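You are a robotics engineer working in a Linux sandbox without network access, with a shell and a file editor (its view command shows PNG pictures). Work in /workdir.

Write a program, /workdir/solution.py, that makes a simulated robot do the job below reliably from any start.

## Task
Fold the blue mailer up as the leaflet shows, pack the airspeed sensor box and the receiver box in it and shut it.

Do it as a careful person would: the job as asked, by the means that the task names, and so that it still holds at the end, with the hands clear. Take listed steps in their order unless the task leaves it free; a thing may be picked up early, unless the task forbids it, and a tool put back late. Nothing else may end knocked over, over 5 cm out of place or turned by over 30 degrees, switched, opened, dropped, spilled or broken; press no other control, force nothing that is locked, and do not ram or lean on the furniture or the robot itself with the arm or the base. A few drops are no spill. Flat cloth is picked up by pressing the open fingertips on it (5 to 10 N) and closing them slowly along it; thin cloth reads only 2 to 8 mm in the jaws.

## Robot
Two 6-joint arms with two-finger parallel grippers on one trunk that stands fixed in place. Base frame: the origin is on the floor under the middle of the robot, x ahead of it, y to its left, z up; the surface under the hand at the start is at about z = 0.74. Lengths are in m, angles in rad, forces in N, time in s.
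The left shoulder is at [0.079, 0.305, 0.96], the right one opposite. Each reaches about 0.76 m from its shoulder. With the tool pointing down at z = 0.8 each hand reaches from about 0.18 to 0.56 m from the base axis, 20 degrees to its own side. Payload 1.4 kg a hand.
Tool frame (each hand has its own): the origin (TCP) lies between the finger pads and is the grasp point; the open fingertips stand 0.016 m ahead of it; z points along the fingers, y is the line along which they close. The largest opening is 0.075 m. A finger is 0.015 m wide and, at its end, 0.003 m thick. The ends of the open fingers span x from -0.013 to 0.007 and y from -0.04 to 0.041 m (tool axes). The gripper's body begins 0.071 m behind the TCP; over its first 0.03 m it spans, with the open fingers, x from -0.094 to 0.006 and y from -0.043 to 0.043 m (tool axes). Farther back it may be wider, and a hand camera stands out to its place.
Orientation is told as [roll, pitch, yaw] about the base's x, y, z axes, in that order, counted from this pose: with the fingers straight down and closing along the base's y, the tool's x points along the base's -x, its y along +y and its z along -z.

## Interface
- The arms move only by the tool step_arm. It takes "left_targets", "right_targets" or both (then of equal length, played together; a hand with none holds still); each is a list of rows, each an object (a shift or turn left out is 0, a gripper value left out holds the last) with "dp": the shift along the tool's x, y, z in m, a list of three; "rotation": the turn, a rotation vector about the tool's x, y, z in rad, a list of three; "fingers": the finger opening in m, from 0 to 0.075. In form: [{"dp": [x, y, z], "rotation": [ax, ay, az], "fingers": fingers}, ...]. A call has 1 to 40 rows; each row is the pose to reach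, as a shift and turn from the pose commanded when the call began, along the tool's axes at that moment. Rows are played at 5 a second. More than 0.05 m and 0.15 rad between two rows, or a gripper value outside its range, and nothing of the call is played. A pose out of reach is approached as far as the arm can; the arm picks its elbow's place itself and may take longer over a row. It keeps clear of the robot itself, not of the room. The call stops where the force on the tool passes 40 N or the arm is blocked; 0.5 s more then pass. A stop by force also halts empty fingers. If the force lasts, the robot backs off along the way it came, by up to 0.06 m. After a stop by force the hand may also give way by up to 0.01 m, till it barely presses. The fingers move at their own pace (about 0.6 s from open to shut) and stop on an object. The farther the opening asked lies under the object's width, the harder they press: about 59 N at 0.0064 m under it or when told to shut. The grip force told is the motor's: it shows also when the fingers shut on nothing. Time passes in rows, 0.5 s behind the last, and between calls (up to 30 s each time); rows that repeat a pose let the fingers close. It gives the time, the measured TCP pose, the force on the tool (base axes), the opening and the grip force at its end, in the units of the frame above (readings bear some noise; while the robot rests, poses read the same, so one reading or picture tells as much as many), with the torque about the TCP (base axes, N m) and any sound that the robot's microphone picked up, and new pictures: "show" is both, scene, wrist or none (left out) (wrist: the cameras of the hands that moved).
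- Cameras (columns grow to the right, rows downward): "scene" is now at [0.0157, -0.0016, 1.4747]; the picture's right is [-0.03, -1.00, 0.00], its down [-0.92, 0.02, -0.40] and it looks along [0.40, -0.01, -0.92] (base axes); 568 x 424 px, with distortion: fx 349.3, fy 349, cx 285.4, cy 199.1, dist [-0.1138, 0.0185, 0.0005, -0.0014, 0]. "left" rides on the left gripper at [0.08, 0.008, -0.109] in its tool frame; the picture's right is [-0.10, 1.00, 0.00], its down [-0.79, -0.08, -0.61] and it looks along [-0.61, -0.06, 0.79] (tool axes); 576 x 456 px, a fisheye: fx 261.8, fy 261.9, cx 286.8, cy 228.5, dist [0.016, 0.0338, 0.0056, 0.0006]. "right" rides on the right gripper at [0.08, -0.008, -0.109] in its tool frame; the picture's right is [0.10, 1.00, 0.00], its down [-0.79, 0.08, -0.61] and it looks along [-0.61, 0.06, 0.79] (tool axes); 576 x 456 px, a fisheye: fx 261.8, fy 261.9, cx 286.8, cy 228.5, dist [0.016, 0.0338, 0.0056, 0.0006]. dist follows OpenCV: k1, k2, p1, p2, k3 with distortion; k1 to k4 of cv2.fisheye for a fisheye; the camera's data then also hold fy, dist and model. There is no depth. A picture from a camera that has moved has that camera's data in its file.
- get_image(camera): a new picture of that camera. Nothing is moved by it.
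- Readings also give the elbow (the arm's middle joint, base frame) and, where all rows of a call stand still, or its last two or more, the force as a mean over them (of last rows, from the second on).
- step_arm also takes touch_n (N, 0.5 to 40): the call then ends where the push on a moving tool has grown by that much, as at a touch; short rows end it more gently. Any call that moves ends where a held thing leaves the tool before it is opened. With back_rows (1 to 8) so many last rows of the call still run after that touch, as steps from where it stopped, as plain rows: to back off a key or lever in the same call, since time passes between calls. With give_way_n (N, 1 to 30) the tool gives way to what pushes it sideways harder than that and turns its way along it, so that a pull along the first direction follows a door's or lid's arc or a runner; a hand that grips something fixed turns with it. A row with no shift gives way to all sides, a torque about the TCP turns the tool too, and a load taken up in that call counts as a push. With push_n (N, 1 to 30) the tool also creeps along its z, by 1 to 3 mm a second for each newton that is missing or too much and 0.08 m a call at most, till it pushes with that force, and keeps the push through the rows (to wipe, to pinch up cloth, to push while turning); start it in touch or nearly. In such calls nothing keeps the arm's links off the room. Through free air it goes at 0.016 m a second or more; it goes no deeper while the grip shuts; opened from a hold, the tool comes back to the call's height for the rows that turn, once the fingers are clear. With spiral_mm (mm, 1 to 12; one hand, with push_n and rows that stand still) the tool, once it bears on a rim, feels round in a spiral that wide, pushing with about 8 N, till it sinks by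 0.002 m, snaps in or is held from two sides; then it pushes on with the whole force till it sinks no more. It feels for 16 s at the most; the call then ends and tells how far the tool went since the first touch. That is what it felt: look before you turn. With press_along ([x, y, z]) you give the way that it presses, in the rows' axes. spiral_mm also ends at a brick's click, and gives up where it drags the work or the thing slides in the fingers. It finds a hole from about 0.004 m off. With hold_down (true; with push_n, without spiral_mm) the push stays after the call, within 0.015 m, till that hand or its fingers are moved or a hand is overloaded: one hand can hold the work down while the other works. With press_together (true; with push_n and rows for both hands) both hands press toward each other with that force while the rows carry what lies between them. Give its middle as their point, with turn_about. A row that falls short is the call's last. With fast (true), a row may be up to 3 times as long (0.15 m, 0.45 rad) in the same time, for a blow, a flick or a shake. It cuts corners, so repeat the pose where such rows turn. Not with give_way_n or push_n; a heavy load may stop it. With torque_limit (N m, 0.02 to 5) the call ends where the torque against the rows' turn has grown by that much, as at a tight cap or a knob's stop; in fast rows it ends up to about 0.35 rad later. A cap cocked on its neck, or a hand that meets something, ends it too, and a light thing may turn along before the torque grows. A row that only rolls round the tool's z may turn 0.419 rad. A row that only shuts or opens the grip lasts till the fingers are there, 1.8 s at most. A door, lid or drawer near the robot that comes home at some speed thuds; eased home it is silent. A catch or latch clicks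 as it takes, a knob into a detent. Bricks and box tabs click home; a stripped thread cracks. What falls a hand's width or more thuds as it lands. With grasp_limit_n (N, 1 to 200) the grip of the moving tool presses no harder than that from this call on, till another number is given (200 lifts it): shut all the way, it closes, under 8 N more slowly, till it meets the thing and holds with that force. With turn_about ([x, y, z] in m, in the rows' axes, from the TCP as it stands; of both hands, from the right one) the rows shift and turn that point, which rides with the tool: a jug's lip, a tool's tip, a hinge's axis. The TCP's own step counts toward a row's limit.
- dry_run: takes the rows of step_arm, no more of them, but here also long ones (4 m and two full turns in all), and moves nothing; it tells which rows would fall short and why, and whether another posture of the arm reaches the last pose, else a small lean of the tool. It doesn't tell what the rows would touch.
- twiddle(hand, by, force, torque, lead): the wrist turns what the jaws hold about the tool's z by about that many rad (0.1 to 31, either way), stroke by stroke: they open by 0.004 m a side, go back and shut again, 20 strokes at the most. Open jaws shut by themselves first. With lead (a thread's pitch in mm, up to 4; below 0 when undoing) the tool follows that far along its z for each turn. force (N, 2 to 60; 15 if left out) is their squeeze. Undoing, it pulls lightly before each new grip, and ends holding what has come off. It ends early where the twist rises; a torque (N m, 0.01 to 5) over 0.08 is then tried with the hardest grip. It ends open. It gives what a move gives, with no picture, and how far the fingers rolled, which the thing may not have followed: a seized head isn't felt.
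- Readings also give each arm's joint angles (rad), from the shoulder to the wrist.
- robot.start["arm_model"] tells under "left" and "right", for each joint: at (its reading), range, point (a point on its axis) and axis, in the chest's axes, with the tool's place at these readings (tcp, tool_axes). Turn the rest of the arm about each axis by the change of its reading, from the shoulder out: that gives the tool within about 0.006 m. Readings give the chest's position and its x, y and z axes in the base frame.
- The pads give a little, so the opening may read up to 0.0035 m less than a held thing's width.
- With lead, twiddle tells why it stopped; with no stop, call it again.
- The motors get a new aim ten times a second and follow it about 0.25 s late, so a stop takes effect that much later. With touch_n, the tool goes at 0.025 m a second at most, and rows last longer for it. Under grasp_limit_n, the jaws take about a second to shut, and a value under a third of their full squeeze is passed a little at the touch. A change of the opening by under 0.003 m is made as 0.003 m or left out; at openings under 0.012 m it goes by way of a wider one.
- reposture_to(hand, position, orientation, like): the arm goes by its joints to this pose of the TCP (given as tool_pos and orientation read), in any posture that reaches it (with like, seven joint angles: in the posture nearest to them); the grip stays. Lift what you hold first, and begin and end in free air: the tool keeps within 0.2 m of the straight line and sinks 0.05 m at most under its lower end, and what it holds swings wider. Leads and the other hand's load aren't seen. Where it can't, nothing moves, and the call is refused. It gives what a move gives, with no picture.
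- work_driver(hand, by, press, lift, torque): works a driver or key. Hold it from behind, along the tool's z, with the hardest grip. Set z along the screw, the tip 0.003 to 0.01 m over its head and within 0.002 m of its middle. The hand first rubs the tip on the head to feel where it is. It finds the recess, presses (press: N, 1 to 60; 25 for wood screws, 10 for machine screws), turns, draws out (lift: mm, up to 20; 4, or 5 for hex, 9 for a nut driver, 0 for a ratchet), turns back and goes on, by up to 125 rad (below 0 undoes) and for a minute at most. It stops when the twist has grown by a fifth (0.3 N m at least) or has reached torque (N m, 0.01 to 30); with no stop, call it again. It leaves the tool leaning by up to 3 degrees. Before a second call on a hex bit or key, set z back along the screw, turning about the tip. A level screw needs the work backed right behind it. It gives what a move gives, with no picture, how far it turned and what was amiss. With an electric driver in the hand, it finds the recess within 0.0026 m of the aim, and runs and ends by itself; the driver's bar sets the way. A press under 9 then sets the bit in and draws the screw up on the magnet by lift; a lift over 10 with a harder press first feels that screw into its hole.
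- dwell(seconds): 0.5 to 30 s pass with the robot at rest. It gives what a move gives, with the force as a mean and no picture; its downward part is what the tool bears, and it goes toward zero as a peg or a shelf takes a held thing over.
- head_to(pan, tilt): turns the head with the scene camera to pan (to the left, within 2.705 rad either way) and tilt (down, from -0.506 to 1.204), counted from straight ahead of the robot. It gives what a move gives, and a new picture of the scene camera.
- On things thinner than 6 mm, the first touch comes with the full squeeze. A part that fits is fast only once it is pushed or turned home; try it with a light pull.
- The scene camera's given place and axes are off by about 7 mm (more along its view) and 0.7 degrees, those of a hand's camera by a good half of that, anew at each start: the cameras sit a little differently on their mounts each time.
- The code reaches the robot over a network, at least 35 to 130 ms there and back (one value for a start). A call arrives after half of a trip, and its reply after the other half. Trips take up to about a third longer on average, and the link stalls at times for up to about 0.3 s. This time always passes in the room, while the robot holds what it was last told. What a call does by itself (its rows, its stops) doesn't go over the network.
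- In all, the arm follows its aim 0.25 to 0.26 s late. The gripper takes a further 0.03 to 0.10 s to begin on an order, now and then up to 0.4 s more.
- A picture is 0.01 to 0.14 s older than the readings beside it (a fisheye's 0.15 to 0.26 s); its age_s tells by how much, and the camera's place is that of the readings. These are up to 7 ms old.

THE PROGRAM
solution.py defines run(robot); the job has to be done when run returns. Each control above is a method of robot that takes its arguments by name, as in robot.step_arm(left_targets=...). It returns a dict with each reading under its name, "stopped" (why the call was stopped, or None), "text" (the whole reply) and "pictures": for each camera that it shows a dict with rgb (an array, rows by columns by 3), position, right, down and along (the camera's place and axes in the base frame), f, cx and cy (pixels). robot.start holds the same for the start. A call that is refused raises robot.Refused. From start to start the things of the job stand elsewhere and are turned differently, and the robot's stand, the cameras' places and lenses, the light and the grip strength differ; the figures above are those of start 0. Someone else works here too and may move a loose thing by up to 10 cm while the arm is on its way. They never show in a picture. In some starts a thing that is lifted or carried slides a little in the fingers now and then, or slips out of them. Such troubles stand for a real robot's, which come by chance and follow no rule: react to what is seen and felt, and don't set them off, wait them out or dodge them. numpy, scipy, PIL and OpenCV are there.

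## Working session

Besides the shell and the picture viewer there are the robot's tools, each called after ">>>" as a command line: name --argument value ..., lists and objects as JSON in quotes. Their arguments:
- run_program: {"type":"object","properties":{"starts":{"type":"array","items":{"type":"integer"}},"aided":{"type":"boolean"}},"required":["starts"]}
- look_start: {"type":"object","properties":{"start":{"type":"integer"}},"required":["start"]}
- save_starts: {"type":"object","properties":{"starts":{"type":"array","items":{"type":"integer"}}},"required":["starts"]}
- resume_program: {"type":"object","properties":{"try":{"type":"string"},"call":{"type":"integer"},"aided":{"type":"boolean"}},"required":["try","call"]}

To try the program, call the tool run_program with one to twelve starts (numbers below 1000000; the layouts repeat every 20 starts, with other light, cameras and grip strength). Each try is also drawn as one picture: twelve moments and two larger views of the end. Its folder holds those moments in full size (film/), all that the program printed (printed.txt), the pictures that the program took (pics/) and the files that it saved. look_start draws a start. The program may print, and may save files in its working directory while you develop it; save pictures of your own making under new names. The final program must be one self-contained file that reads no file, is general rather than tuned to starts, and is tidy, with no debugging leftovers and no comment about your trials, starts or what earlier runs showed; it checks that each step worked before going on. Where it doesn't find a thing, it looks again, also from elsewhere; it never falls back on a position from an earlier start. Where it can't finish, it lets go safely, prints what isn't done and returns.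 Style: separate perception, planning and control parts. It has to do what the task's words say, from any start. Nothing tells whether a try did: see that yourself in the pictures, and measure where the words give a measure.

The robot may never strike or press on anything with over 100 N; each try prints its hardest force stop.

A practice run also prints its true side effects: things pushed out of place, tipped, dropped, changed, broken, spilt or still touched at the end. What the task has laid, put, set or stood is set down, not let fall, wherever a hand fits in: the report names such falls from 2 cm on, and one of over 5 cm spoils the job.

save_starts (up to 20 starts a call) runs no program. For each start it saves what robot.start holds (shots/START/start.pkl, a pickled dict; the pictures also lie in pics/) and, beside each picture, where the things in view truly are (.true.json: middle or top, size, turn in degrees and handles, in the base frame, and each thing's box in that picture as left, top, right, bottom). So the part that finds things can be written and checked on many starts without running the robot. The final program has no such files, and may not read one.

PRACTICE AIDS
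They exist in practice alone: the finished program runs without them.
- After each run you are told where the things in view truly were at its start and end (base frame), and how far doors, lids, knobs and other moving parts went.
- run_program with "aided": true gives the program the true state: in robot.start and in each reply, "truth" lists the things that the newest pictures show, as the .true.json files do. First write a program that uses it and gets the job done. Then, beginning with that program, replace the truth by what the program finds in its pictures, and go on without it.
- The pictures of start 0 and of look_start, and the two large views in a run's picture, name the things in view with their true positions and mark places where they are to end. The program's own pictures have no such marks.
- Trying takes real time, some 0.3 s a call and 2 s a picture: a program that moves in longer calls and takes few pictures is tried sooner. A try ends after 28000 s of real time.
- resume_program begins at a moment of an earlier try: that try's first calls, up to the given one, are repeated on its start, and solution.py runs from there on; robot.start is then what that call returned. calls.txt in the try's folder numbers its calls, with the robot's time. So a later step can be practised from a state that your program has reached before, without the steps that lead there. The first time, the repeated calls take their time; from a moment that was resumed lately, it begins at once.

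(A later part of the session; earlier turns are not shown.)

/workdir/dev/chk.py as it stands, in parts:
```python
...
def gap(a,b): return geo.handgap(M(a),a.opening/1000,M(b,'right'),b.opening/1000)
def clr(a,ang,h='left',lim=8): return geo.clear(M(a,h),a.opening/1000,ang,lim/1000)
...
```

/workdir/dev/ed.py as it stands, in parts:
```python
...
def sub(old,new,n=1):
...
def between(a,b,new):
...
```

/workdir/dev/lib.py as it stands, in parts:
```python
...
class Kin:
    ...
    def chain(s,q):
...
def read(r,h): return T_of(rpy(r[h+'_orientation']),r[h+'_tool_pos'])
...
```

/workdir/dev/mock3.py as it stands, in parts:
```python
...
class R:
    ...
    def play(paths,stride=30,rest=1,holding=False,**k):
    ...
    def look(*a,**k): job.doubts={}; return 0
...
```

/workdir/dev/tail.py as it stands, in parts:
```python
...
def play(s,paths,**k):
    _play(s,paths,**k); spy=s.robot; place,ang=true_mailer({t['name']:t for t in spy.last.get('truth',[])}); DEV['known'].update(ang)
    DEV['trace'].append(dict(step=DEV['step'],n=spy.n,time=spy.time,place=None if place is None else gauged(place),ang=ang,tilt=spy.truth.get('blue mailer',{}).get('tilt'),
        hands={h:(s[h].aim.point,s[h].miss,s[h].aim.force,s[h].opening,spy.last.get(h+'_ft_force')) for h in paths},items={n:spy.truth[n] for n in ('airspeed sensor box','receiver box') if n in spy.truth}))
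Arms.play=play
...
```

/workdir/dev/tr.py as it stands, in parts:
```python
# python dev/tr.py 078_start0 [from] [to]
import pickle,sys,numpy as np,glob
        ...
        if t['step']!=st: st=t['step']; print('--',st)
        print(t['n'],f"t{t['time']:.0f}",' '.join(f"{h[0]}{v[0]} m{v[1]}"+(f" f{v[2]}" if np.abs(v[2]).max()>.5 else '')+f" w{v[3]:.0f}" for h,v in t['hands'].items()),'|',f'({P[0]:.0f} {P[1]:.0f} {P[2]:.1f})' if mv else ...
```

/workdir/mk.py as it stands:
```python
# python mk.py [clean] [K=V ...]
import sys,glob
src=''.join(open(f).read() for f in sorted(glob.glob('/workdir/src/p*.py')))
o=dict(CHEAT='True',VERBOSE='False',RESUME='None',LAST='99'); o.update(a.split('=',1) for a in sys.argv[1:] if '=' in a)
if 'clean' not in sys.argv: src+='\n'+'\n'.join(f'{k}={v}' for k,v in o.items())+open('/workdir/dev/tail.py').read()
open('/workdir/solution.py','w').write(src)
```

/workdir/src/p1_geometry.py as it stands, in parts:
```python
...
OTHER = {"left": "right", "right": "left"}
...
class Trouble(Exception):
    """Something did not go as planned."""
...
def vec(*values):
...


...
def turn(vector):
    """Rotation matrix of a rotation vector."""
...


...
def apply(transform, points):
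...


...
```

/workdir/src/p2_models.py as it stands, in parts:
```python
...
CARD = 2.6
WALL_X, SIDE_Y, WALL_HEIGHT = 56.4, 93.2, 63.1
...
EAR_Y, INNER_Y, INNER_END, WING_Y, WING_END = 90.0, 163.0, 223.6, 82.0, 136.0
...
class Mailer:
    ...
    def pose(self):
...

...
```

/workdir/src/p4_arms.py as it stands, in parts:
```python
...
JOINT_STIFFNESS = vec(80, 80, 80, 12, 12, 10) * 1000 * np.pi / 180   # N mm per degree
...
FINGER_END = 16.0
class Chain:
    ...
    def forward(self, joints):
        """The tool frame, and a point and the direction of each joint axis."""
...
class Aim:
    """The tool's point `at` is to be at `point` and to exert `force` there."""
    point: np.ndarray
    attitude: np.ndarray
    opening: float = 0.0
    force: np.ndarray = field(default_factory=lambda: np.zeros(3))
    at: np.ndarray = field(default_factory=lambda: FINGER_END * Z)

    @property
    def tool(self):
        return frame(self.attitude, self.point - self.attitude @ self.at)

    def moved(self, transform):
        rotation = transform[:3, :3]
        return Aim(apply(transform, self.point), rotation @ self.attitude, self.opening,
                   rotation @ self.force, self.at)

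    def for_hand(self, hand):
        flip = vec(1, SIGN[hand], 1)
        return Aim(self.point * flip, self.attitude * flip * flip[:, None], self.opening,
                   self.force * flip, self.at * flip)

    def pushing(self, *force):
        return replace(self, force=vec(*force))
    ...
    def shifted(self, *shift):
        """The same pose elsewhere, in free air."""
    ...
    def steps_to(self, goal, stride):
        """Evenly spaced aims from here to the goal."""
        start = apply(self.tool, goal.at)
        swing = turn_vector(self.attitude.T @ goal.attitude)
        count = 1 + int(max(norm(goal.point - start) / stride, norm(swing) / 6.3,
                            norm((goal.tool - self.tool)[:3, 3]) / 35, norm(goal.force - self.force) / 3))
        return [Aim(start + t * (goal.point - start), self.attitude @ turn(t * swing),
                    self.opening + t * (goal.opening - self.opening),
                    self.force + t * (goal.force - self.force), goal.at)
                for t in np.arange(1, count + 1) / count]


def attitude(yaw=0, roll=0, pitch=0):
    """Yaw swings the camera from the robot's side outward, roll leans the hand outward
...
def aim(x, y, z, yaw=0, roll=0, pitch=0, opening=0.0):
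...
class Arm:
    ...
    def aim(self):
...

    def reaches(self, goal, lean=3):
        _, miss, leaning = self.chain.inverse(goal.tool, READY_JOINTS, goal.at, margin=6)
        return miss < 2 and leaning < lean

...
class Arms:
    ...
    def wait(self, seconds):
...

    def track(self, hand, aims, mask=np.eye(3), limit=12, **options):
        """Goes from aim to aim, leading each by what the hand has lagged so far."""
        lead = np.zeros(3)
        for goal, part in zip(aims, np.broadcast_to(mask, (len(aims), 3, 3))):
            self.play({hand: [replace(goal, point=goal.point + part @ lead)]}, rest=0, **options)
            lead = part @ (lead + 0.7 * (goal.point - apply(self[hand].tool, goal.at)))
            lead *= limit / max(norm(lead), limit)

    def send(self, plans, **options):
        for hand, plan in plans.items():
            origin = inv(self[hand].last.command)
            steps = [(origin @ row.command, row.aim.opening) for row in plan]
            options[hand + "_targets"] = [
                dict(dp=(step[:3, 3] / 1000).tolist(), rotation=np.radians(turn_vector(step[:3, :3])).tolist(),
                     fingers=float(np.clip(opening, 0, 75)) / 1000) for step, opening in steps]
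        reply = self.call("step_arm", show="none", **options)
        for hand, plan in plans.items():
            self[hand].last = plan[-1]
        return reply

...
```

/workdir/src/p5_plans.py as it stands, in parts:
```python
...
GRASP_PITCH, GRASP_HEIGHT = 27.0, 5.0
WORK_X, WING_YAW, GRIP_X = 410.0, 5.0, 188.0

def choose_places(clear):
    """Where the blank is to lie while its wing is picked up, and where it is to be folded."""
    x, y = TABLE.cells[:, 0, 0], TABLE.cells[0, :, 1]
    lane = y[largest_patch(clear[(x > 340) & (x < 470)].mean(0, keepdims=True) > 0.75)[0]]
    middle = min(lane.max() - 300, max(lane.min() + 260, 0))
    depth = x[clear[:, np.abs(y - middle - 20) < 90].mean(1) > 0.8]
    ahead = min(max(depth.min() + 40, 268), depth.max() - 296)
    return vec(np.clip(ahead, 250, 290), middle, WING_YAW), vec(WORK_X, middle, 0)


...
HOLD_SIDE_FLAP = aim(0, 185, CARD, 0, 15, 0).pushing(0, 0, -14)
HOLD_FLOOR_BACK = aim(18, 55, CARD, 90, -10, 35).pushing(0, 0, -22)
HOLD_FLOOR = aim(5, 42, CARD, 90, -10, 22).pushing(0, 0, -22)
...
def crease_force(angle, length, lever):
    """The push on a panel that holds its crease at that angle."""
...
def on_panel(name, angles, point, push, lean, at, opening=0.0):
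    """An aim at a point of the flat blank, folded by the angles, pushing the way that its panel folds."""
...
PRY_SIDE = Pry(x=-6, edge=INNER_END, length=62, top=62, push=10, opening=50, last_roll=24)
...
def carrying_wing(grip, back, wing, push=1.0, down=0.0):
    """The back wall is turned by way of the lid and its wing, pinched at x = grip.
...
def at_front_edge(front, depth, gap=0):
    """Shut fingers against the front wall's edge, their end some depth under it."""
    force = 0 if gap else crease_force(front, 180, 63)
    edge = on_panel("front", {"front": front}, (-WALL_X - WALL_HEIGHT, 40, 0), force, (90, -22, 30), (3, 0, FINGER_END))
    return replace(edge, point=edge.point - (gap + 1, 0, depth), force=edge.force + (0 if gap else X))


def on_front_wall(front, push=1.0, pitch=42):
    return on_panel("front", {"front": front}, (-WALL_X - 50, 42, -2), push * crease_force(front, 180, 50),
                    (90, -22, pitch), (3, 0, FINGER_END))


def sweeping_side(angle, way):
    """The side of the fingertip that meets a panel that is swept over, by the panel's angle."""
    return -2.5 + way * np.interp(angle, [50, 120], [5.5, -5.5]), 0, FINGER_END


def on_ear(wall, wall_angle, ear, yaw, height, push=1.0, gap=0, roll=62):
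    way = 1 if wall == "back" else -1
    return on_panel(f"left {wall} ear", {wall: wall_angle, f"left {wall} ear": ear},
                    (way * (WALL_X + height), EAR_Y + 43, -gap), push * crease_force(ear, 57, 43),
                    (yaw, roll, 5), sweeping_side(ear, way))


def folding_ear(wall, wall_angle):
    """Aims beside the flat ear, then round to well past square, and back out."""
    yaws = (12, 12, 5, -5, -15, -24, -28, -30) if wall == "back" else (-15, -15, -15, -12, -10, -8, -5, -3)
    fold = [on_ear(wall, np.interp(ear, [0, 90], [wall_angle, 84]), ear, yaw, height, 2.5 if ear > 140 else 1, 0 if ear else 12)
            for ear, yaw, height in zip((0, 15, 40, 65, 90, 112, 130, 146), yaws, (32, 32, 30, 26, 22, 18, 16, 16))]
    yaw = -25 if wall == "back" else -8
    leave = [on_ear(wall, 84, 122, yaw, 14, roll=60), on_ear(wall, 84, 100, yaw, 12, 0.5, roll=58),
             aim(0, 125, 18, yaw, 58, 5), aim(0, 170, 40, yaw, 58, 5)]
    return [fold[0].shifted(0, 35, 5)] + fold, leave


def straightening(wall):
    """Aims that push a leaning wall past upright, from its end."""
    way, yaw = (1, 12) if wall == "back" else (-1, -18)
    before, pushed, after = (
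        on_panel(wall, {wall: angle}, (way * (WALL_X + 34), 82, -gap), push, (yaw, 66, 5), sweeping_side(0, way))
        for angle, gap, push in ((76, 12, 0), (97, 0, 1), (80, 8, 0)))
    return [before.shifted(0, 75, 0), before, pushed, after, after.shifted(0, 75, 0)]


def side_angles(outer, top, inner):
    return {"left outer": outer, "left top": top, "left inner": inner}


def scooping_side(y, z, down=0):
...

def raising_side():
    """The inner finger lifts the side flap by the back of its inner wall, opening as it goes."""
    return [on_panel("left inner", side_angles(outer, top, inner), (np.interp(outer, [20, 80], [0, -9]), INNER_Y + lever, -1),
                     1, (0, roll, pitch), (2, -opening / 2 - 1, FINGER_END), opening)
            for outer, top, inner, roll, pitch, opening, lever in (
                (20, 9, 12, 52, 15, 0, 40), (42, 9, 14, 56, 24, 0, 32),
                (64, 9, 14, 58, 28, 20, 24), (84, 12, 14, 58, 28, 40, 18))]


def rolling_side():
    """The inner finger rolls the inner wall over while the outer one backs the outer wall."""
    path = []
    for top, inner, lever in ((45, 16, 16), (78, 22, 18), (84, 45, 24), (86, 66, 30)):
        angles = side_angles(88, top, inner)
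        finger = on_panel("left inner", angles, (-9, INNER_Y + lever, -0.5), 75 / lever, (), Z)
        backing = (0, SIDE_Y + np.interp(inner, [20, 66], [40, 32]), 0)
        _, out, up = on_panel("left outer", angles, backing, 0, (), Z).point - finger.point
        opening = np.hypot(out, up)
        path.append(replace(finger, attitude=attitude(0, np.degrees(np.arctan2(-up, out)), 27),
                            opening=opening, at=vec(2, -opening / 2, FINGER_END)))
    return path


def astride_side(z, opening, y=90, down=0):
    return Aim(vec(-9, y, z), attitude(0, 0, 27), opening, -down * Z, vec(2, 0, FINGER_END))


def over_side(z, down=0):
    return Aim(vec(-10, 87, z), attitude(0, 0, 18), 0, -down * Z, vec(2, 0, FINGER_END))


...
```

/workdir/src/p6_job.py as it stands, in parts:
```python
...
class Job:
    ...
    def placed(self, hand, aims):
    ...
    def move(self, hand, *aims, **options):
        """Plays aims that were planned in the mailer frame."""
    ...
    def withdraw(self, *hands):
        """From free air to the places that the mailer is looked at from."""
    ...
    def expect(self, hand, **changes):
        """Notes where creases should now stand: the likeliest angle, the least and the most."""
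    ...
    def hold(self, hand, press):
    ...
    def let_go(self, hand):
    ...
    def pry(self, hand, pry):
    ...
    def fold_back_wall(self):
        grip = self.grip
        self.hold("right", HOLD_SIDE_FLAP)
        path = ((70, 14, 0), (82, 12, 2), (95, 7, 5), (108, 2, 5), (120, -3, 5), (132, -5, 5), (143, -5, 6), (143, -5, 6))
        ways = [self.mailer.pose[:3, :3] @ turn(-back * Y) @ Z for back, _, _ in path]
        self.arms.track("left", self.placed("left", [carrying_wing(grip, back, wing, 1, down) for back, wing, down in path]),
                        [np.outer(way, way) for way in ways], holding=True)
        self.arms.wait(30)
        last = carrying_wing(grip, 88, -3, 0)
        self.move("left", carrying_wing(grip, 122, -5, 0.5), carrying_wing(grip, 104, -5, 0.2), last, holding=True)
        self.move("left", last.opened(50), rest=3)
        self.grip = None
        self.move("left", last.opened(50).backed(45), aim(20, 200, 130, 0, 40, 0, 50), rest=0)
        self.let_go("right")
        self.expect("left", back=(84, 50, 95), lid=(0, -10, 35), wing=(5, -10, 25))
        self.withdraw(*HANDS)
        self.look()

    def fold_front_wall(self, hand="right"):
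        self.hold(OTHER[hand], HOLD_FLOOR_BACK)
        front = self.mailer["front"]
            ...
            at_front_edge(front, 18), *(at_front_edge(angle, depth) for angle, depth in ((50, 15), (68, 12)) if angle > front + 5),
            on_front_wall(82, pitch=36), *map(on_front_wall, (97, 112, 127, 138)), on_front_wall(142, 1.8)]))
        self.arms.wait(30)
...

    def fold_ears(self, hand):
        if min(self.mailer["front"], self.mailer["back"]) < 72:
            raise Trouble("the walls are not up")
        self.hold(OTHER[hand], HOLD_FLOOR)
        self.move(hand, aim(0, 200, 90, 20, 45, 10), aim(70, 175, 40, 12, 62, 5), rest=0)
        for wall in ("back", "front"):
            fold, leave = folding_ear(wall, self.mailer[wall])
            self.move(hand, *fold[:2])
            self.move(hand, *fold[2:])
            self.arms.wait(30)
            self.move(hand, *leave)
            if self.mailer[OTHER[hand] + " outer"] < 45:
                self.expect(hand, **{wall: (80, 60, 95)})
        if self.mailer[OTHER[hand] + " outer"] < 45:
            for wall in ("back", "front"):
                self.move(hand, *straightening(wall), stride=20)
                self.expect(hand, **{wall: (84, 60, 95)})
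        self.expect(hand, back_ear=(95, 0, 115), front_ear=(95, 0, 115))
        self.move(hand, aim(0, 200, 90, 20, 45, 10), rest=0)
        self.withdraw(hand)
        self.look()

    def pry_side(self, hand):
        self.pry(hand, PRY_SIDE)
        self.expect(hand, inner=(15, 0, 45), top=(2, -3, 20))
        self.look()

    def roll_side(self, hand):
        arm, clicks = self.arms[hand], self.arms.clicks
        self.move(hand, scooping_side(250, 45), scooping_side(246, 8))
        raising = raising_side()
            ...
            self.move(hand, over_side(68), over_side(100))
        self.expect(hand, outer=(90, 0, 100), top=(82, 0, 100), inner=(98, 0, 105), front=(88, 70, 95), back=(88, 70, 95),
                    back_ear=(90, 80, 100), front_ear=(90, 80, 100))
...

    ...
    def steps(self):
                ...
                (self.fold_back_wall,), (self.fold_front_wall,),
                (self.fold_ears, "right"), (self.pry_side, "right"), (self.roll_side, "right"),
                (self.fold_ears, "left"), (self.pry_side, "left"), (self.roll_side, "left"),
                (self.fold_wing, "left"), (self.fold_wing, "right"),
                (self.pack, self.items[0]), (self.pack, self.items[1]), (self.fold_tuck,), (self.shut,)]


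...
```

```bash
cd /workdir && for r in 063 064 065 066 067 068 069; do echo "== $r"; cut -c1-150 runs/${r}_start9/printed.txt | sed 's/ft\[[^]]*\]//; s/box .*//' | tail -22; done
```

```text
== 063
99 5 [] err [ 1.5 -1.6  0.9] B=83 F=83 rI=103 rO=90 rP=76 
100 10 [] err [-1.4 -2.5  0.1] B=83 F=83 rI=103 rO=90 rP=76 
101 16 [] err [-3.3 -3.1 -0.3] B=83 F=83 rI=102 rO=90 rP=77 
102 24 [] err [-5.5 -4.1 -1.2] B=83 F=83 rI=101 rO=90 rP=78 
103 up [] err [-5.  -3.  -3.8] B=83 F=83 rI=101 rO=90 rP=78 
== 064
105 push [] err [-4.8 -1.2 -6.8] B=87 F=83 rI=101 rO=90 rP=78 
106 off [] err [-1.  -0.3  1. ] B=86 F=83 rI=101 rO=90 rP=78 
107 push [] err [-0.4 -5.6 -2.5] B=84 F=86 rI=102 rO=90 rP=77 
108 off [] err [-2.2 -0.7 -1.2] B=84 F=86 rI=102 rO=90 rP=77 
!! 7  ['heard: click, click']
110 5 ['heard: click, click'] err [-1.4 -2.3  1.1] B=86 F=88 rI=99 rO=90 rP=81 
111 12 [] err [-2.7 -2.8  0.2] B=86 F=88 rI=99 rO=90 rP=81 
112 24 [] err [-4.3 -4.  -1.8] B=86 F=88 rI=98 rO=90 rP=81 
113 up [] err [-1.7 -1.9 -2. ] B=86 F=88 rI=98 rO=90 rP=81 
== 065
120 140 err [ 7.2 -0.3  5.5] B=88 F=88 L=-1.5 lBE=162 lFE=-1.0 rBE=90 rFE=90 rI=98 rO=90 rP=81 
121 held err [ 7.6 -0.7  5.7] B=88 F=88 L=-1.5 lBE=163 lFE=-1.0 rBE=90 rFE=90 rI=98 rO=90 rP=81 
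122 off err [ 0.4 -0.6 -2. ] B=88 F=88 lBE=98 lFE=-1.0 rBE=90 rFE=90 rI=98 rO=90 rP=81 
124 140 err [-9.2 -3.2 -0.3] B=88 F=89 L=-1.5 lBE=98 lFE=165 rBE=90 rFE=90 rI=98 rO=90 rP=81 
125 held err [-9.8 -3.6 -0.6] B=88 F=89 L=-1.5 lBE=98 lFE=166 rBE=90 rFE=90 rI=98 rO=90 rP=81 
126 off err [ 0.9 -3.1 -1.6] B=88 F=89 lBE=98 lFE=100 rBE=90 rFE=90 rI=98 rO=90 rP=81 
131 F9 step8 lift -0.3 -0.7 err [-0.3  5.3 -3.6] F=89 lI=16 lP=16 rI=98 rO=90 rP=81 
134 20 err [ 1.5 -0.4 -2.9] B=88 F=89 lBE=98 lFE=100 rBE=90 rFE=90 rI=98 rO=90 rP=81 
135 76 err [-0.  -2.5  2.6] B=88 F=89 lBE=98 lFE=100 rBE=90 rFE=90 rI=98 rO=90 rP=81 
136 a w41.4  err [-2.8  2.2 -6. ] B=88 F=89 lBE=98 lFE=100 
137 b w24.5  err [-1.2  1.   0.5] B=88 F=89 lBE=98 lFE=98 
138 shut w2.5  err [-0.4 -0.7  0.7] B=88 F=89 lBE=93 lFE=93 
139 5N w2.9  err [-1.9  0.3 -2.4] B=89 F=90 lBE=90 lFE=90 
140 wipe w2.9  err [-2.5  0.6 -3.4] B=91 F=91 lBE=90 lFE=90 
142 open w29.5  err [ 0.6  0.7 -3.1] B=90 F=91 lBE=87 lFE=84 
144 press w0.0  err [ -3.5   4.9 -10.9] B=90 F=91 lBE=87 lFE=86 rBE=90 rFE=90 rI=98 rO=90 rP=81 
== 066
131 F10 step10 lift -1.4 -0.5 err [ -0.9  12.7 -11.8] F=89 lI=-0.5 lP=-0.8 rI=98 rO=90 rP=81 
132 rest w69.8  err [-1.6  0.  -1. ] lI=-0.3 lO=0.4 lP=-0.3 rI=98 rO=90 rP=81 
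134 20 err [ 1. -1. -1.] B=89 F=89 lFE=100 lI=-0.3 lO=0.3 rBE=90 rFE=90 rI=98 rO=90 rP=81 
135 76 err [-0.7 -2.2  2.3] B=89 F=89 lBE=98 lFE=100 lO=0.3 rBE=90 rFE=90 rI=98 rO=90 rP=81 
136 a w41.0  err [-2.9  2.4 -5.8] B=89 F=89 lBE=98 lFE=100 lO=0.3 
137 b w24.1  err [ 0.7 -1.   1.7] B=89 F=89 lBE=98 lFE=91 lI=-0.3 lO=0.3 
138 shut w2.2  err [ 0.2  0.8 -0.3] B=89 F=89 lBE=98 lFE=84 lI=-0.3 lO=0.3 
139 5N w2.9  err [-0.1 -1.1 -3.6] B=89 F=91 lBE=98 lFE=83 lI=-0.3 lO=0.3 
140 wipe w2.9  err [-0.8 -0.6 -3.7] B=89 F=91 lBE=98 lFE=83 lI=-0.3 lO=0.3 
142 open w30.2  err [ 0.5  1.  -3.1] B=89 F=89 lBE=98 lFE=81 lO=0.3 
144 press w0.0  err [-6.2  3.6 -3.7] B=89 F=90 lBE=98 lFE=81 lO=0.3 rBE=90 rFE=90 rI=98 rO=90 rP=81 
== 067
131 F10 step10 lift -1.1 -0.5 err [-1.  10.9 -3. ] F=89 lI=40 lP=15 rI=98 rO=90 rP=81 rW=1.7 
132 rest w50.0  err [-0.5  0.6 -0.8] lI=15 lP=0.6 rI=98 rO=90 rP=81 
134 20 err [ 2.1  1.3 -4.9] B=88 F=89 L=-1.5 lBE=98 lFE=100 lI=26 lO=16 lP=8.8 rI=98 rO=90 rP=81 
135 76 err [ 2.1 -0.9  4. ] B=88 F=89 L=-1.5 lBE=98 lFE=100 lI=26 lO=81 lP=8.7 rI=98 rO=90 rP=81 
136 a w41.0  err [4.3 3.3 3.9] B=88 F=89 lBE=99 lFE=100 lI=42 lO=91 lP=47 
137 b w24.1  err [ 6.  -3.2 12.1] B=88 F=89 lBE=92 lFE=93 lI=54 lO=90 lP=99 
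138 shut w18.0  err [ 6.6 -3.1 11.7] B=88 F=89 lBE=92 lFE=92 lI=68 lO=90 lP=93 
139 more w17.6  err [ 6.3 -3.4 10.9] B=88 F=89 lBE=92 lFE=92 lI=71 lO=90 lP=92 
140 more w17.3  err [ 6.2 -3.4 10.9] B=88 F=89 lBE=92 lFE=92 lI=72 lO=90 lP=91 
141 more w17.3  err [ 6.1 -3.4 10.9] B=88 F=89 lBE=92 lFE=92 lI=72 lO=90 lP=90 
142 more w17.3  err [ 6.1 -3.4 10.9] B=88 F=89 lBE=92 lFE=92 lI=73 lO=90 lP=90 
143 more w17.3  err [ 6.1 -3.4 10.9] B=88 F=89 lBE=92 lFE=92 lI=74 lO=90 lP=89 
144 more w16.9  err [ 5.8 -3.8 10.9] B=88 F=89 lBE=92 lFE=92 lI=75 lO=90 lP=88 
145 5N w17.6  err [ 5.5 -3.4  9.2] B=88 F=89 lBE=92 lFE=92 lI=74 lO=90 lP=89 
146 wipe w18.7  err [ 5.5 -4.2 10.9] B=88 F=89 lBE=90 lFE=91 lI=73 lO=89 lP=91 
148 open w30.6  err [-1.6  0.2 -1.3] B=88 F=89 lBE=89 lFE=89 lI=45 lO=51 lP=52 
150 press w0.0  err [-1.1 -1.3  1.3] B=88 F=89 L=-1.5 lBE=90 lFE=89 lI=54 lO=50 lP=65 rI=98 rO=90 rP=81 
== 068
135 up w72.4  err [ 0.4 -3.1  5.4] B=88 F=89 lBE=98 lFE=100 lI=33 lO=91 lP=12 
136 (88, 55, 16, 45) w64.4  err [2.8 1.9 3.3] B=88 F=89 lBE=100 lFE=100 lI=51 lO=91 lP=18 
137 (88, 68, 32, 45) w54.7  err [3.3 0.8 2.9] B=88 F=89 lBE=98 lFE=100 lI=82 lO=90 lP=19 
138 (88, 72, 55, 44) w44.6  err [3.5 0.  3.4] B=88 F=89 lBE=98 lFE=100 lI=107 lO=90 lP=18 
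139 (88, 74, 78, 43) w29.9  err [4.1 0.8 4.9] B=88 F=89 lBE=91 lFE=92 lI=131 lO=89 lP=16 
140 4 w34.2  err [ 4.3 -2.   4.5] B=88 F=89 lBE=90 lFE=90 lI=136 lO=90 lP=21 
141 9 w34.2  err [ 5.5 -3.   5. ] B=88 F=89 lBE=90 lFE=90 lI=135 lO=90 lP=25 
142 9 w34.2  err [ 5.5 -2.7  5. ] B=88 F=89 lBE=90 lFE=90 lI=134 lO=90 lP=26 
143 down w34.2  err [ 3.4 -2.9  1.7] B=88 F=89 lBE=90 lFE=90 lI=131 lO=90 lP=33 
144 off w33.8  err [-1.   1.8 -2.1] B=88 F=89 lBE=89 lFE=89 lI=78 lO=52 lP=14 
146 press w0.0  err [  0.3   6.6 -12.5] B=88 F=89 L=-1.5 lBE=89 lFE=89 lI=78 lO=39 lP=14 rI=98 rO=90 rP=81 
== 069
135 up w39.6  err [ 2.4 -1.3  6.3] B=88 F=89 lBE=98 lFE=100 lI=27 lO=84 lP=9.0 
136 (88, 45, 16, 16) w43.2  err [ 0.9  2.3 -0.4] B=88 F=89 lBE=99 lFE=100 lI=40 lO=91 lP=19 
137 (88, 78, 22, 18) w34.6  err [ 2.9  4.5 -1.8] B=88 F=89 lBE=99 lFE=100 lI=37 lO=91 lP=70 
138 (88, 84, 45, 24) w32.4  err [ 3.2  4.6 -1. ] B=88 F=89 lBE=93 lFE=93 lI=33 lO=89 lP=96 
139 (88, 86, 66, 30) w23.0  err [3.6 3.5 3.9] B=88 F=89 lBE=90 lFE=90 lI=52 lO=89 lP=98 
140 5 w33.8  err [3.9 2.5 4.7] B=88 F=89 lBE=90 lFE=90 lI=62 lO=89 lP=98 
141 11 w34.2  err [7.7 4.7 5.7] B=88 F=89 lBE=89 lFE=89 lI=64 lO=89 lP=97 
142 11 w34.2  err [7.7 4.8 5.7] B=88 F=89 lBE=89 lFE=89 lI=64 lO=89 lP=97 
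143 down w34.2  err [4.2 0.6 1.8] B=88 F=89 lBE=89 lFE=89 lI=64 lO=89 lP=98 
144 off w33.8  err [-1.2  1.4 -2.5] B=88 F=89 lBE=89 lFE=89 lI=36 lO=50 lP=57 
146 press w0.0  err [-13.5   6.6 -17.3] B=88 F=89 L=-1.4 lBE=89 lFE=84 lI=36 lO=38 lP=56 rBE=90 rI=98 rO=90 rP=81 
```

```bash
cd /workdir && cat > tmp/e1.py <<'E'
exec(open('/workdir/dev/ed.py').read())
sub("norm(swing) / 6.3,","norm(swing) / max(0.21 * stride, 2),")
sub('''    def reaches(self, goal, lean=3):''','''    @property
    def softness(self):
        """By how many mm the aimed point gives way to each N."""
        tool, points, axes = self.chain.forward(self.joints)
        levers = np.cross(axes, apply(tool, self.aim.at) - points)
        return levers.T * np.radians(1 / JOINT_STIFFNESS) @ levers + 0.8 * np.eye(3)

    def reaches(self, goal, lean=3):''')
between("    def track(self","    def send(self",'''    def track(self, hand, aims, limit, mask=np.eye(3), **options):
        """Goes from aim to aim, adding up to `limit` to their force as the hand is found to lag."""
        arm, extra = self[hand], np.zeros(3)
        for goal, part in zip(aims, np.broadcast_to(mask, (len(aims), 3, 3))):
            self.play({hand: [replace(goal, force=goal.force + part @ extra)]}, rest=0, **options)
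            extra = part @ extra - 0.7 * np.linalg.pinv(part @ arm.softness @ part, 1e-3) @ arm.miss
            extra *= limit / max(norm(extra), limit)

''')
sub("WORK_X, WING_YAW, GRIP_X = 410.0","WORK_X, WING_YAW, GRIP_X = 422.0")
sub("min(lane.max() - 300, max(lane.min() + 260, 0))","min(lane.max() - 320, max(lane.min() + 290, 0))")
sub("aim(18, 55, CARD, 90, -10, 35).pushing(0, 0, -22)","aim(22, 36, CARD, 90, -8, 34).pushing(0, 0, -24)")
sub("(-WALL_X - WALL_HEIGHT, 40, 0), force, (90, -22, 30)","(-WALL_X - WALL_HEIGHT, 27, 0), force, (90, -22, 34)")
between("def on_front_wall","def sweeping_side",'''def on_front_wall(front, push=1.0, pitch=46):
    return on_panel("front", {"front": front}, (-WALL_X - 52, 26, -2), push * crease_force(front, 180, 52),
                    (90, -22, pitch), (3, 0, FINGER_END))


''')
sub("EAR_Y + 43, -gap), push * crease_force(ear, 57, 43)","EAR_Y + 41, -gap), push * crease_force(ear, 57, 41)")
sub("return [fold[0].shifted(0, 35, 5)] + fold, leave","return [fold[0].shifted(0, 28, 18)] + fold, leave")
sub('(1, 12) if wall == "back" else (-1, -18)','(1, 12) if wall == "back" else (-1, -10)')
sub("before.shifted(0, 75, 0), before, pushed, after, after.shifted(0, 75, 0)]","before.shifted(0, 60, 20), before, pushed, after, after.shifted(0, 60, 20)]")
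between("def raising_side","def over_side",'''def raising_side():
    """The inner finger lifts the side flap by the back of its inner wall, opening as it goes."""
    return [on_panel("left inner", side_angles(outer, top, inner), (np.interp(outer, [20, 80], [0, SIDE_X]), INNER_Y + 42, -1),
                     0.7, (0, roll, pitch), (2, -opening / 2 - 1, FINGER_END), opening)
            for outer, top, inner, roll, pitch, opening in (
                (20, 6, 18, 52, 15, 0), (42, 8, 20, 56, 20, 0), (64, 9, 22, 58, 22, 30), (84, 10, 24, 58, 22, 70))]


def rolling_side():
    """The inner finger rolls the inner wall over while the outer one backs the outer wall."""
    path = []
    for top, inner, height in ((16, 48, 44), (18, 72, 40), (18, 95, 36), (20, 115, 32), (22, 128, 30)):
        angles = side_angles(87, top, inner)
        finger = on_panel("left inner", angles, (SIDE_X, INNER_Y + 42, -0.5), 0, (), Z)
        _, out, up = on_panel("left outer", angles, (0, SIDE_Y + height, 0), 0, (), Z).point - finger.point
        opening = np.hypot(out, up)
        path.append(Aim(finger.point, attitude(0, np.degrees(np.arctan2(-up, out)), 19), opening,
                        vec(0, -1, -1), vec(2, -opening / 2, FINGER_END)))
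    return path


def astride_side(z, opening, y=90, down=0):
    return Aim(vec(SIDE_X, y, z), attitude(0, 0, 16), opening, -down * Z, vec(2, 0, FINGER_END))


''')
sub("def side_angles(","SIDE_X = -20.0\n\n\ndef side_angles(")
sub("Aim(vec(-10, 87, z), attitude(0, 0, 18), 0","Aim(vec(SIDE_X, 88, z), attitude(0, 0, 14), 0")
# job
between("        path = ((70, 14, 0)","        self.arms.wait(30)\n        last",'''        path = ((70, 14, 0), (82, 12, 2), (95, 7, 5), (108, 2, 5), (120, -3, 5), (132, -5, 5))
        ways = [self.mailer.pose[:3, :3] @ turn(-back * Y) @ Z for back, _, _ in path]
        self.arms.track("left", self.placed("left", [carrying_wing(grip, back, wing, 1, down) for back, wing, down in path]),
                        3, [np.outer(way, way) for way in ways], holding=True)
        self.move("left", carrying_wing(grip, 143, -5, 1, 10), holding=True)
''')
sub("on_front_wall(82, pitch=36), *map(on_front_wall, (97, 112, 127, 138)), on_front_wall(142, 1.8)]))","on_front_wall(80, pitch=40), *map(on_front_wall, (92, 104, 116, 128, 138)), on_front_wall(142, 2.5)]), 4)")
between("    def fold_ears(self","    def pry_side",'''    def fold_ears(self, hand):
        if min(self.mailer["front"], self.mailer["back"]) < 72:
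            raise Trouble("the walls are not up")
        self.hold(OTHER[hand], HOLD_FLOOR)
        self.move(hand, aim(0, 190, 100, 20, 45, 10), aim(70, 170, 60, 12, 58, 5), rest=0)
        for wall in ("back", "front"):
            fold, leave = folding_ear(wall, self.mailer[wall])
            self.move(hand, *fold[:2])
            self.move(hand, *fold[2:], stride=12)
            self.arms.wait(25)
            self.move(hand, *leave, stride=20)
            self.expect(hand, **{wall: (80, 60, 95)})
        if hand == "left":
            for wall in ("back", "front"):
                self.move(hand, *straightening(wall), stride=20)
                self.expect(hand, **{wall: (84, 60, 95)})
        self.expect(hand, back_ear=(95, 0, 115), front_ear=(95, 0, 115))
        self.move(hand, aim(0, 190, 100, 20, 45, 10), rest=0)
        self.withdraw(hand)
        if hand == "right":
            self.let_go("left")
            self.withdraw("left")
        self.look()

''')
sub('''        self.pry(hand, PRY_SIDE)
''','''        if hand == "right":
            self.hold(OTHER[hand], HOLD_FLOOR)
        self.pry(hand, PRY_SIDE)
''')
between("        self.move(hand, scooping_side(250, 45)","        self.expect(hand, outer=(90",'''        self.move(hand, scooping_side(240, 45), scooping_side(238, 8))
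        raising = raising_side()
        self.move(hand, scooping_side(234, 1, 2), scooping_side(214, 1, 2), scooping_side(207, 10), raising[0], stride=12)
        self.move(hand, *raising[1:], stride=20)
        for step in rolling_side():
            self.move(hand, step, stride=20, rest=0)
        self.move(hand, astride_side(30, 22, 85, 1), rest=2)
        self.move(hand, astride_side(30, 0, 88), rest=8, grasp_limit_n=200)
        for pinch, down in ((5, 12), (9, 20), (13, 27)):
            self.move(hand, astride_side(30, 0), rest=4, grasp_limit_n=pinch)
            self.move(hand, astride_side(26, 0, down=down), stride=3, rest=8)
            if self.arms.clicks > clicks:
                break
            self.move(hand, astride_side(20, 0), rest=0)
            self.move(hand, astride_side(20, 15), astride_side(32, 15), stride=5, rest=2, grasp_limit_n=200)
            self.move(hand, astride_side(30, 0), rest=8)
        self.move(hand, astride_side(24, 30), rest=3, grasp_limit_n=200)
        self.move(hand, astride_side(95, 30))
        for down in (8, 20):
            if self.arms.clicks == clicks:
                self.move(hand, over_side(90), rest=3)
                self.move(hand, over_side(70), over_side(66, down), stride=10, rest=3)
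                self.move(hand, over_side(68), over_side(100))
''')
between("                (self.fold_ears, \"right\")","                (self.fold_wing, \"left\")",'''                (self.fold_ears, "right"), (self.fold_ears, "left"), (self.pry_side, "left"), (self.roll_side, "left"),
                (self.pry_side, "right"), (self.roll_side, "right"),
''')
sub("s[h].opening,spy.last.get(h+'_ft_force')) for h in paths}","s[h].opening,spy.last.get(h+'_ft_force'),s[h].aim.force-np.linalg.solve(s[h].softness,s[h].miss),s[h].tool) for h in paths}")
E
python tmp/e1.py && cat > tmp/t1.py <<'E'
exec(open('/workdir/dev/chk.py').read())
np.set_printoptions(precision=0,suppress=True)
base=dict(B=82,F=83,lBE=92,lFE=95,rBE=92,rFE=95)
ang=[(20,6,18),(42,8,20),(64,9,22),(84,10,24),(87,16,48),(87,18,72),(87,18,95),(87,20,115),(87,22,128),(89,25,130),(90,60,120),(90,80,100),(90,80,100)]
for a,(o,p,i) in zip(raising_side()+rolling_side()+[astride_side(30,22,85),astride_side(30,9),astride_side(8,9),over_side(66)],ang):
    print((o,p,i),a.point,round(a.opening),gap(a,HOLD_FLOOR),clr(a,dict(base,lO=o,lP=p,lI=i),lim=10),'|',clr(HOLD_FLOOR,dict(base,lO=o,lP=p,lI=i),'right',10).replace('fin-/base','').replace('fin+/base',''))
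print(clr(HOLD_FLOOR_BACK,dict(B=80,F=140)),[gap(HOLD_FLOOR_BACK,p) for p in (at_front_edge(34,18),at_front_edge(68,12),on_front_wall(80,pitch=40),on_front_wall(116),on_front_wall(142))])
print(clr(at_front_edge(30,18),dict(F=30)))
E
python tmp/t1.py; python dev/mock3.py -100,70
```

```text
(20, 6, 18) [  0. 190.  53.] 0 (144, 'tip+', 'body') fin-/lI:-1 fin+/lI:3 | root+/rFE:9 :9 :9 body/rFE:10
(42, 8, 20) [ -7. 161.  87.] 0 (124, 'tip-', 'root+') fin-/lI:5 fin+/lI:7 | root+/rFE:9 :9 :9 body/rFE:10
(64, 9, 22) [-15. 121. 106.] 30 (95, 'tip-', 'root+') fin-/lI:8 | root+/rFE:9 :9 :9 body/rFE:10
(84, 10, 24) [-20.  82. 109.] 70 (60, 'tip-', 'root+')  | root+/rFE:9 :9 :9 body/rFE:10
(87, 16, 48) [-20.  59.  93.] 61 (32, 'tip-', 'root+') fin+/lO:8 fin-/lI:9 | root+/rFE:9 :9 :9 body/rFE:10
(87, 18, 72) [-20.  53.  75.] 55 (34, 'fin-', 'root+') fin+/lO:6 fin-/lI:8 | root+/rFE:9 :9 :9 body/rFE:10
(87, 18, 95) [-20.  55.  58.] 47 (33, 'fin-', 'root+') fin+/lO:5 fin-/lI:7 | root+/rFE:9 :9 :9 body/rFE:10
(87, 20, 115) [-20.  62.  44.] 36 (34, 'fin-', 'root+') fin+/lO:3 fin-/lI:5 fin+/lP:8 fin+/lFE:9 | root+/rFE:9 :9 :9 body/rFE:10
(87, 22, 128) [-20.  70.  36.] 27 (35, 'fin-', 'root+') fin+/lO:2 fin-/lI:4 fin+/lP:5 fin+/lI:8 fin+/lFE:8 | root+/rFE:9 :9 :9 body/rFE:10
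(89, 25, 130) [-20.  85.  30.] 22 (23, 'body', 'root+') fin+/lO:0 fin+/lP:0 fin-/lI:2 fin+/lI:3 fin+/lFE:7 | root+/rFE:9 :9 :9 body/rFE:10
(90, 60, 120) [-20.  90.  30.] 9 (28, 'body', 'root+') fin-/lFE:-1 fin+/lO:-0 fin+/lP:0 fin-/lP:1 fin-/lI:1 | root+/rFE:9 :9 :9 body/rFE:10
(90, 80, 100) [-20.  90.   8.] 9 (21, 'body', 'root+') fin-/lFE:-1 fin-/lP:-0 root-/lP:-0 fin-/lI:-0 root-/lI:-0 | root+/rFE:9 :9 :9 body/rFE:10
(90, 80, 100) [-20.  88.  66.] 0 (39, 'body', 'root+')  | root+/rFE:9 :9 :9 body/rFE:10
root-/F:5 fin-/F:5 fin-/base:7 fin+/base:8 [(63, 'body', 'body'), (53, 'body', 'body'), (47, 'body', 'fin-'), (33, 'body', 'fin+'), (23, 'root-', 'tip-')]
fin+/F:1 fin-/F:7
-100.0 7 fold_ears ['right'] {'lean': (6, 'r')} 
-100.0 13 fold_wing ['left'] {'gap': (12, 'fin+', 'body')} 
-100.0 14 fold_wing ['right'] {'lean': (10, 'r'), 'gap': (12, 'body', 'tip+')} 
-100.0 17 fold_tuck [] {'lean': (7, 'r')} 
time 703
70.0 5 fold_back_wall [] {'lean': (7, 'l')} 
70.0 8 fold_ears ['left'] {'lean': (4, 'l')} 
70.0 13 fold_wing ['left'] {'lean': (7, 'l'), 'gap': (12, 'fin+', 'body')} 
70.0 14 fold_wing ['right'] {'gap': (12, 'body', 'tip+')} 
70.0 17 fold_tuck [] {'lean': (6, 'l')} 
time 703
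```

```bash
cd /workdir && python - <<'E'
s=open('dev/tr.py').read()
s=s.replace('''+f" w{v[3]:.0f}" for h,v''','''+(f" F{v[5]}" if len(v)>5 and np.abs(v[5]-v[2]).max()>1.5 else '')+f" w{v[3]:.0f}" for h,v''')
open('dev/tr.py','w').write(s)
E
python mk.py
```

```text
(no output)
```

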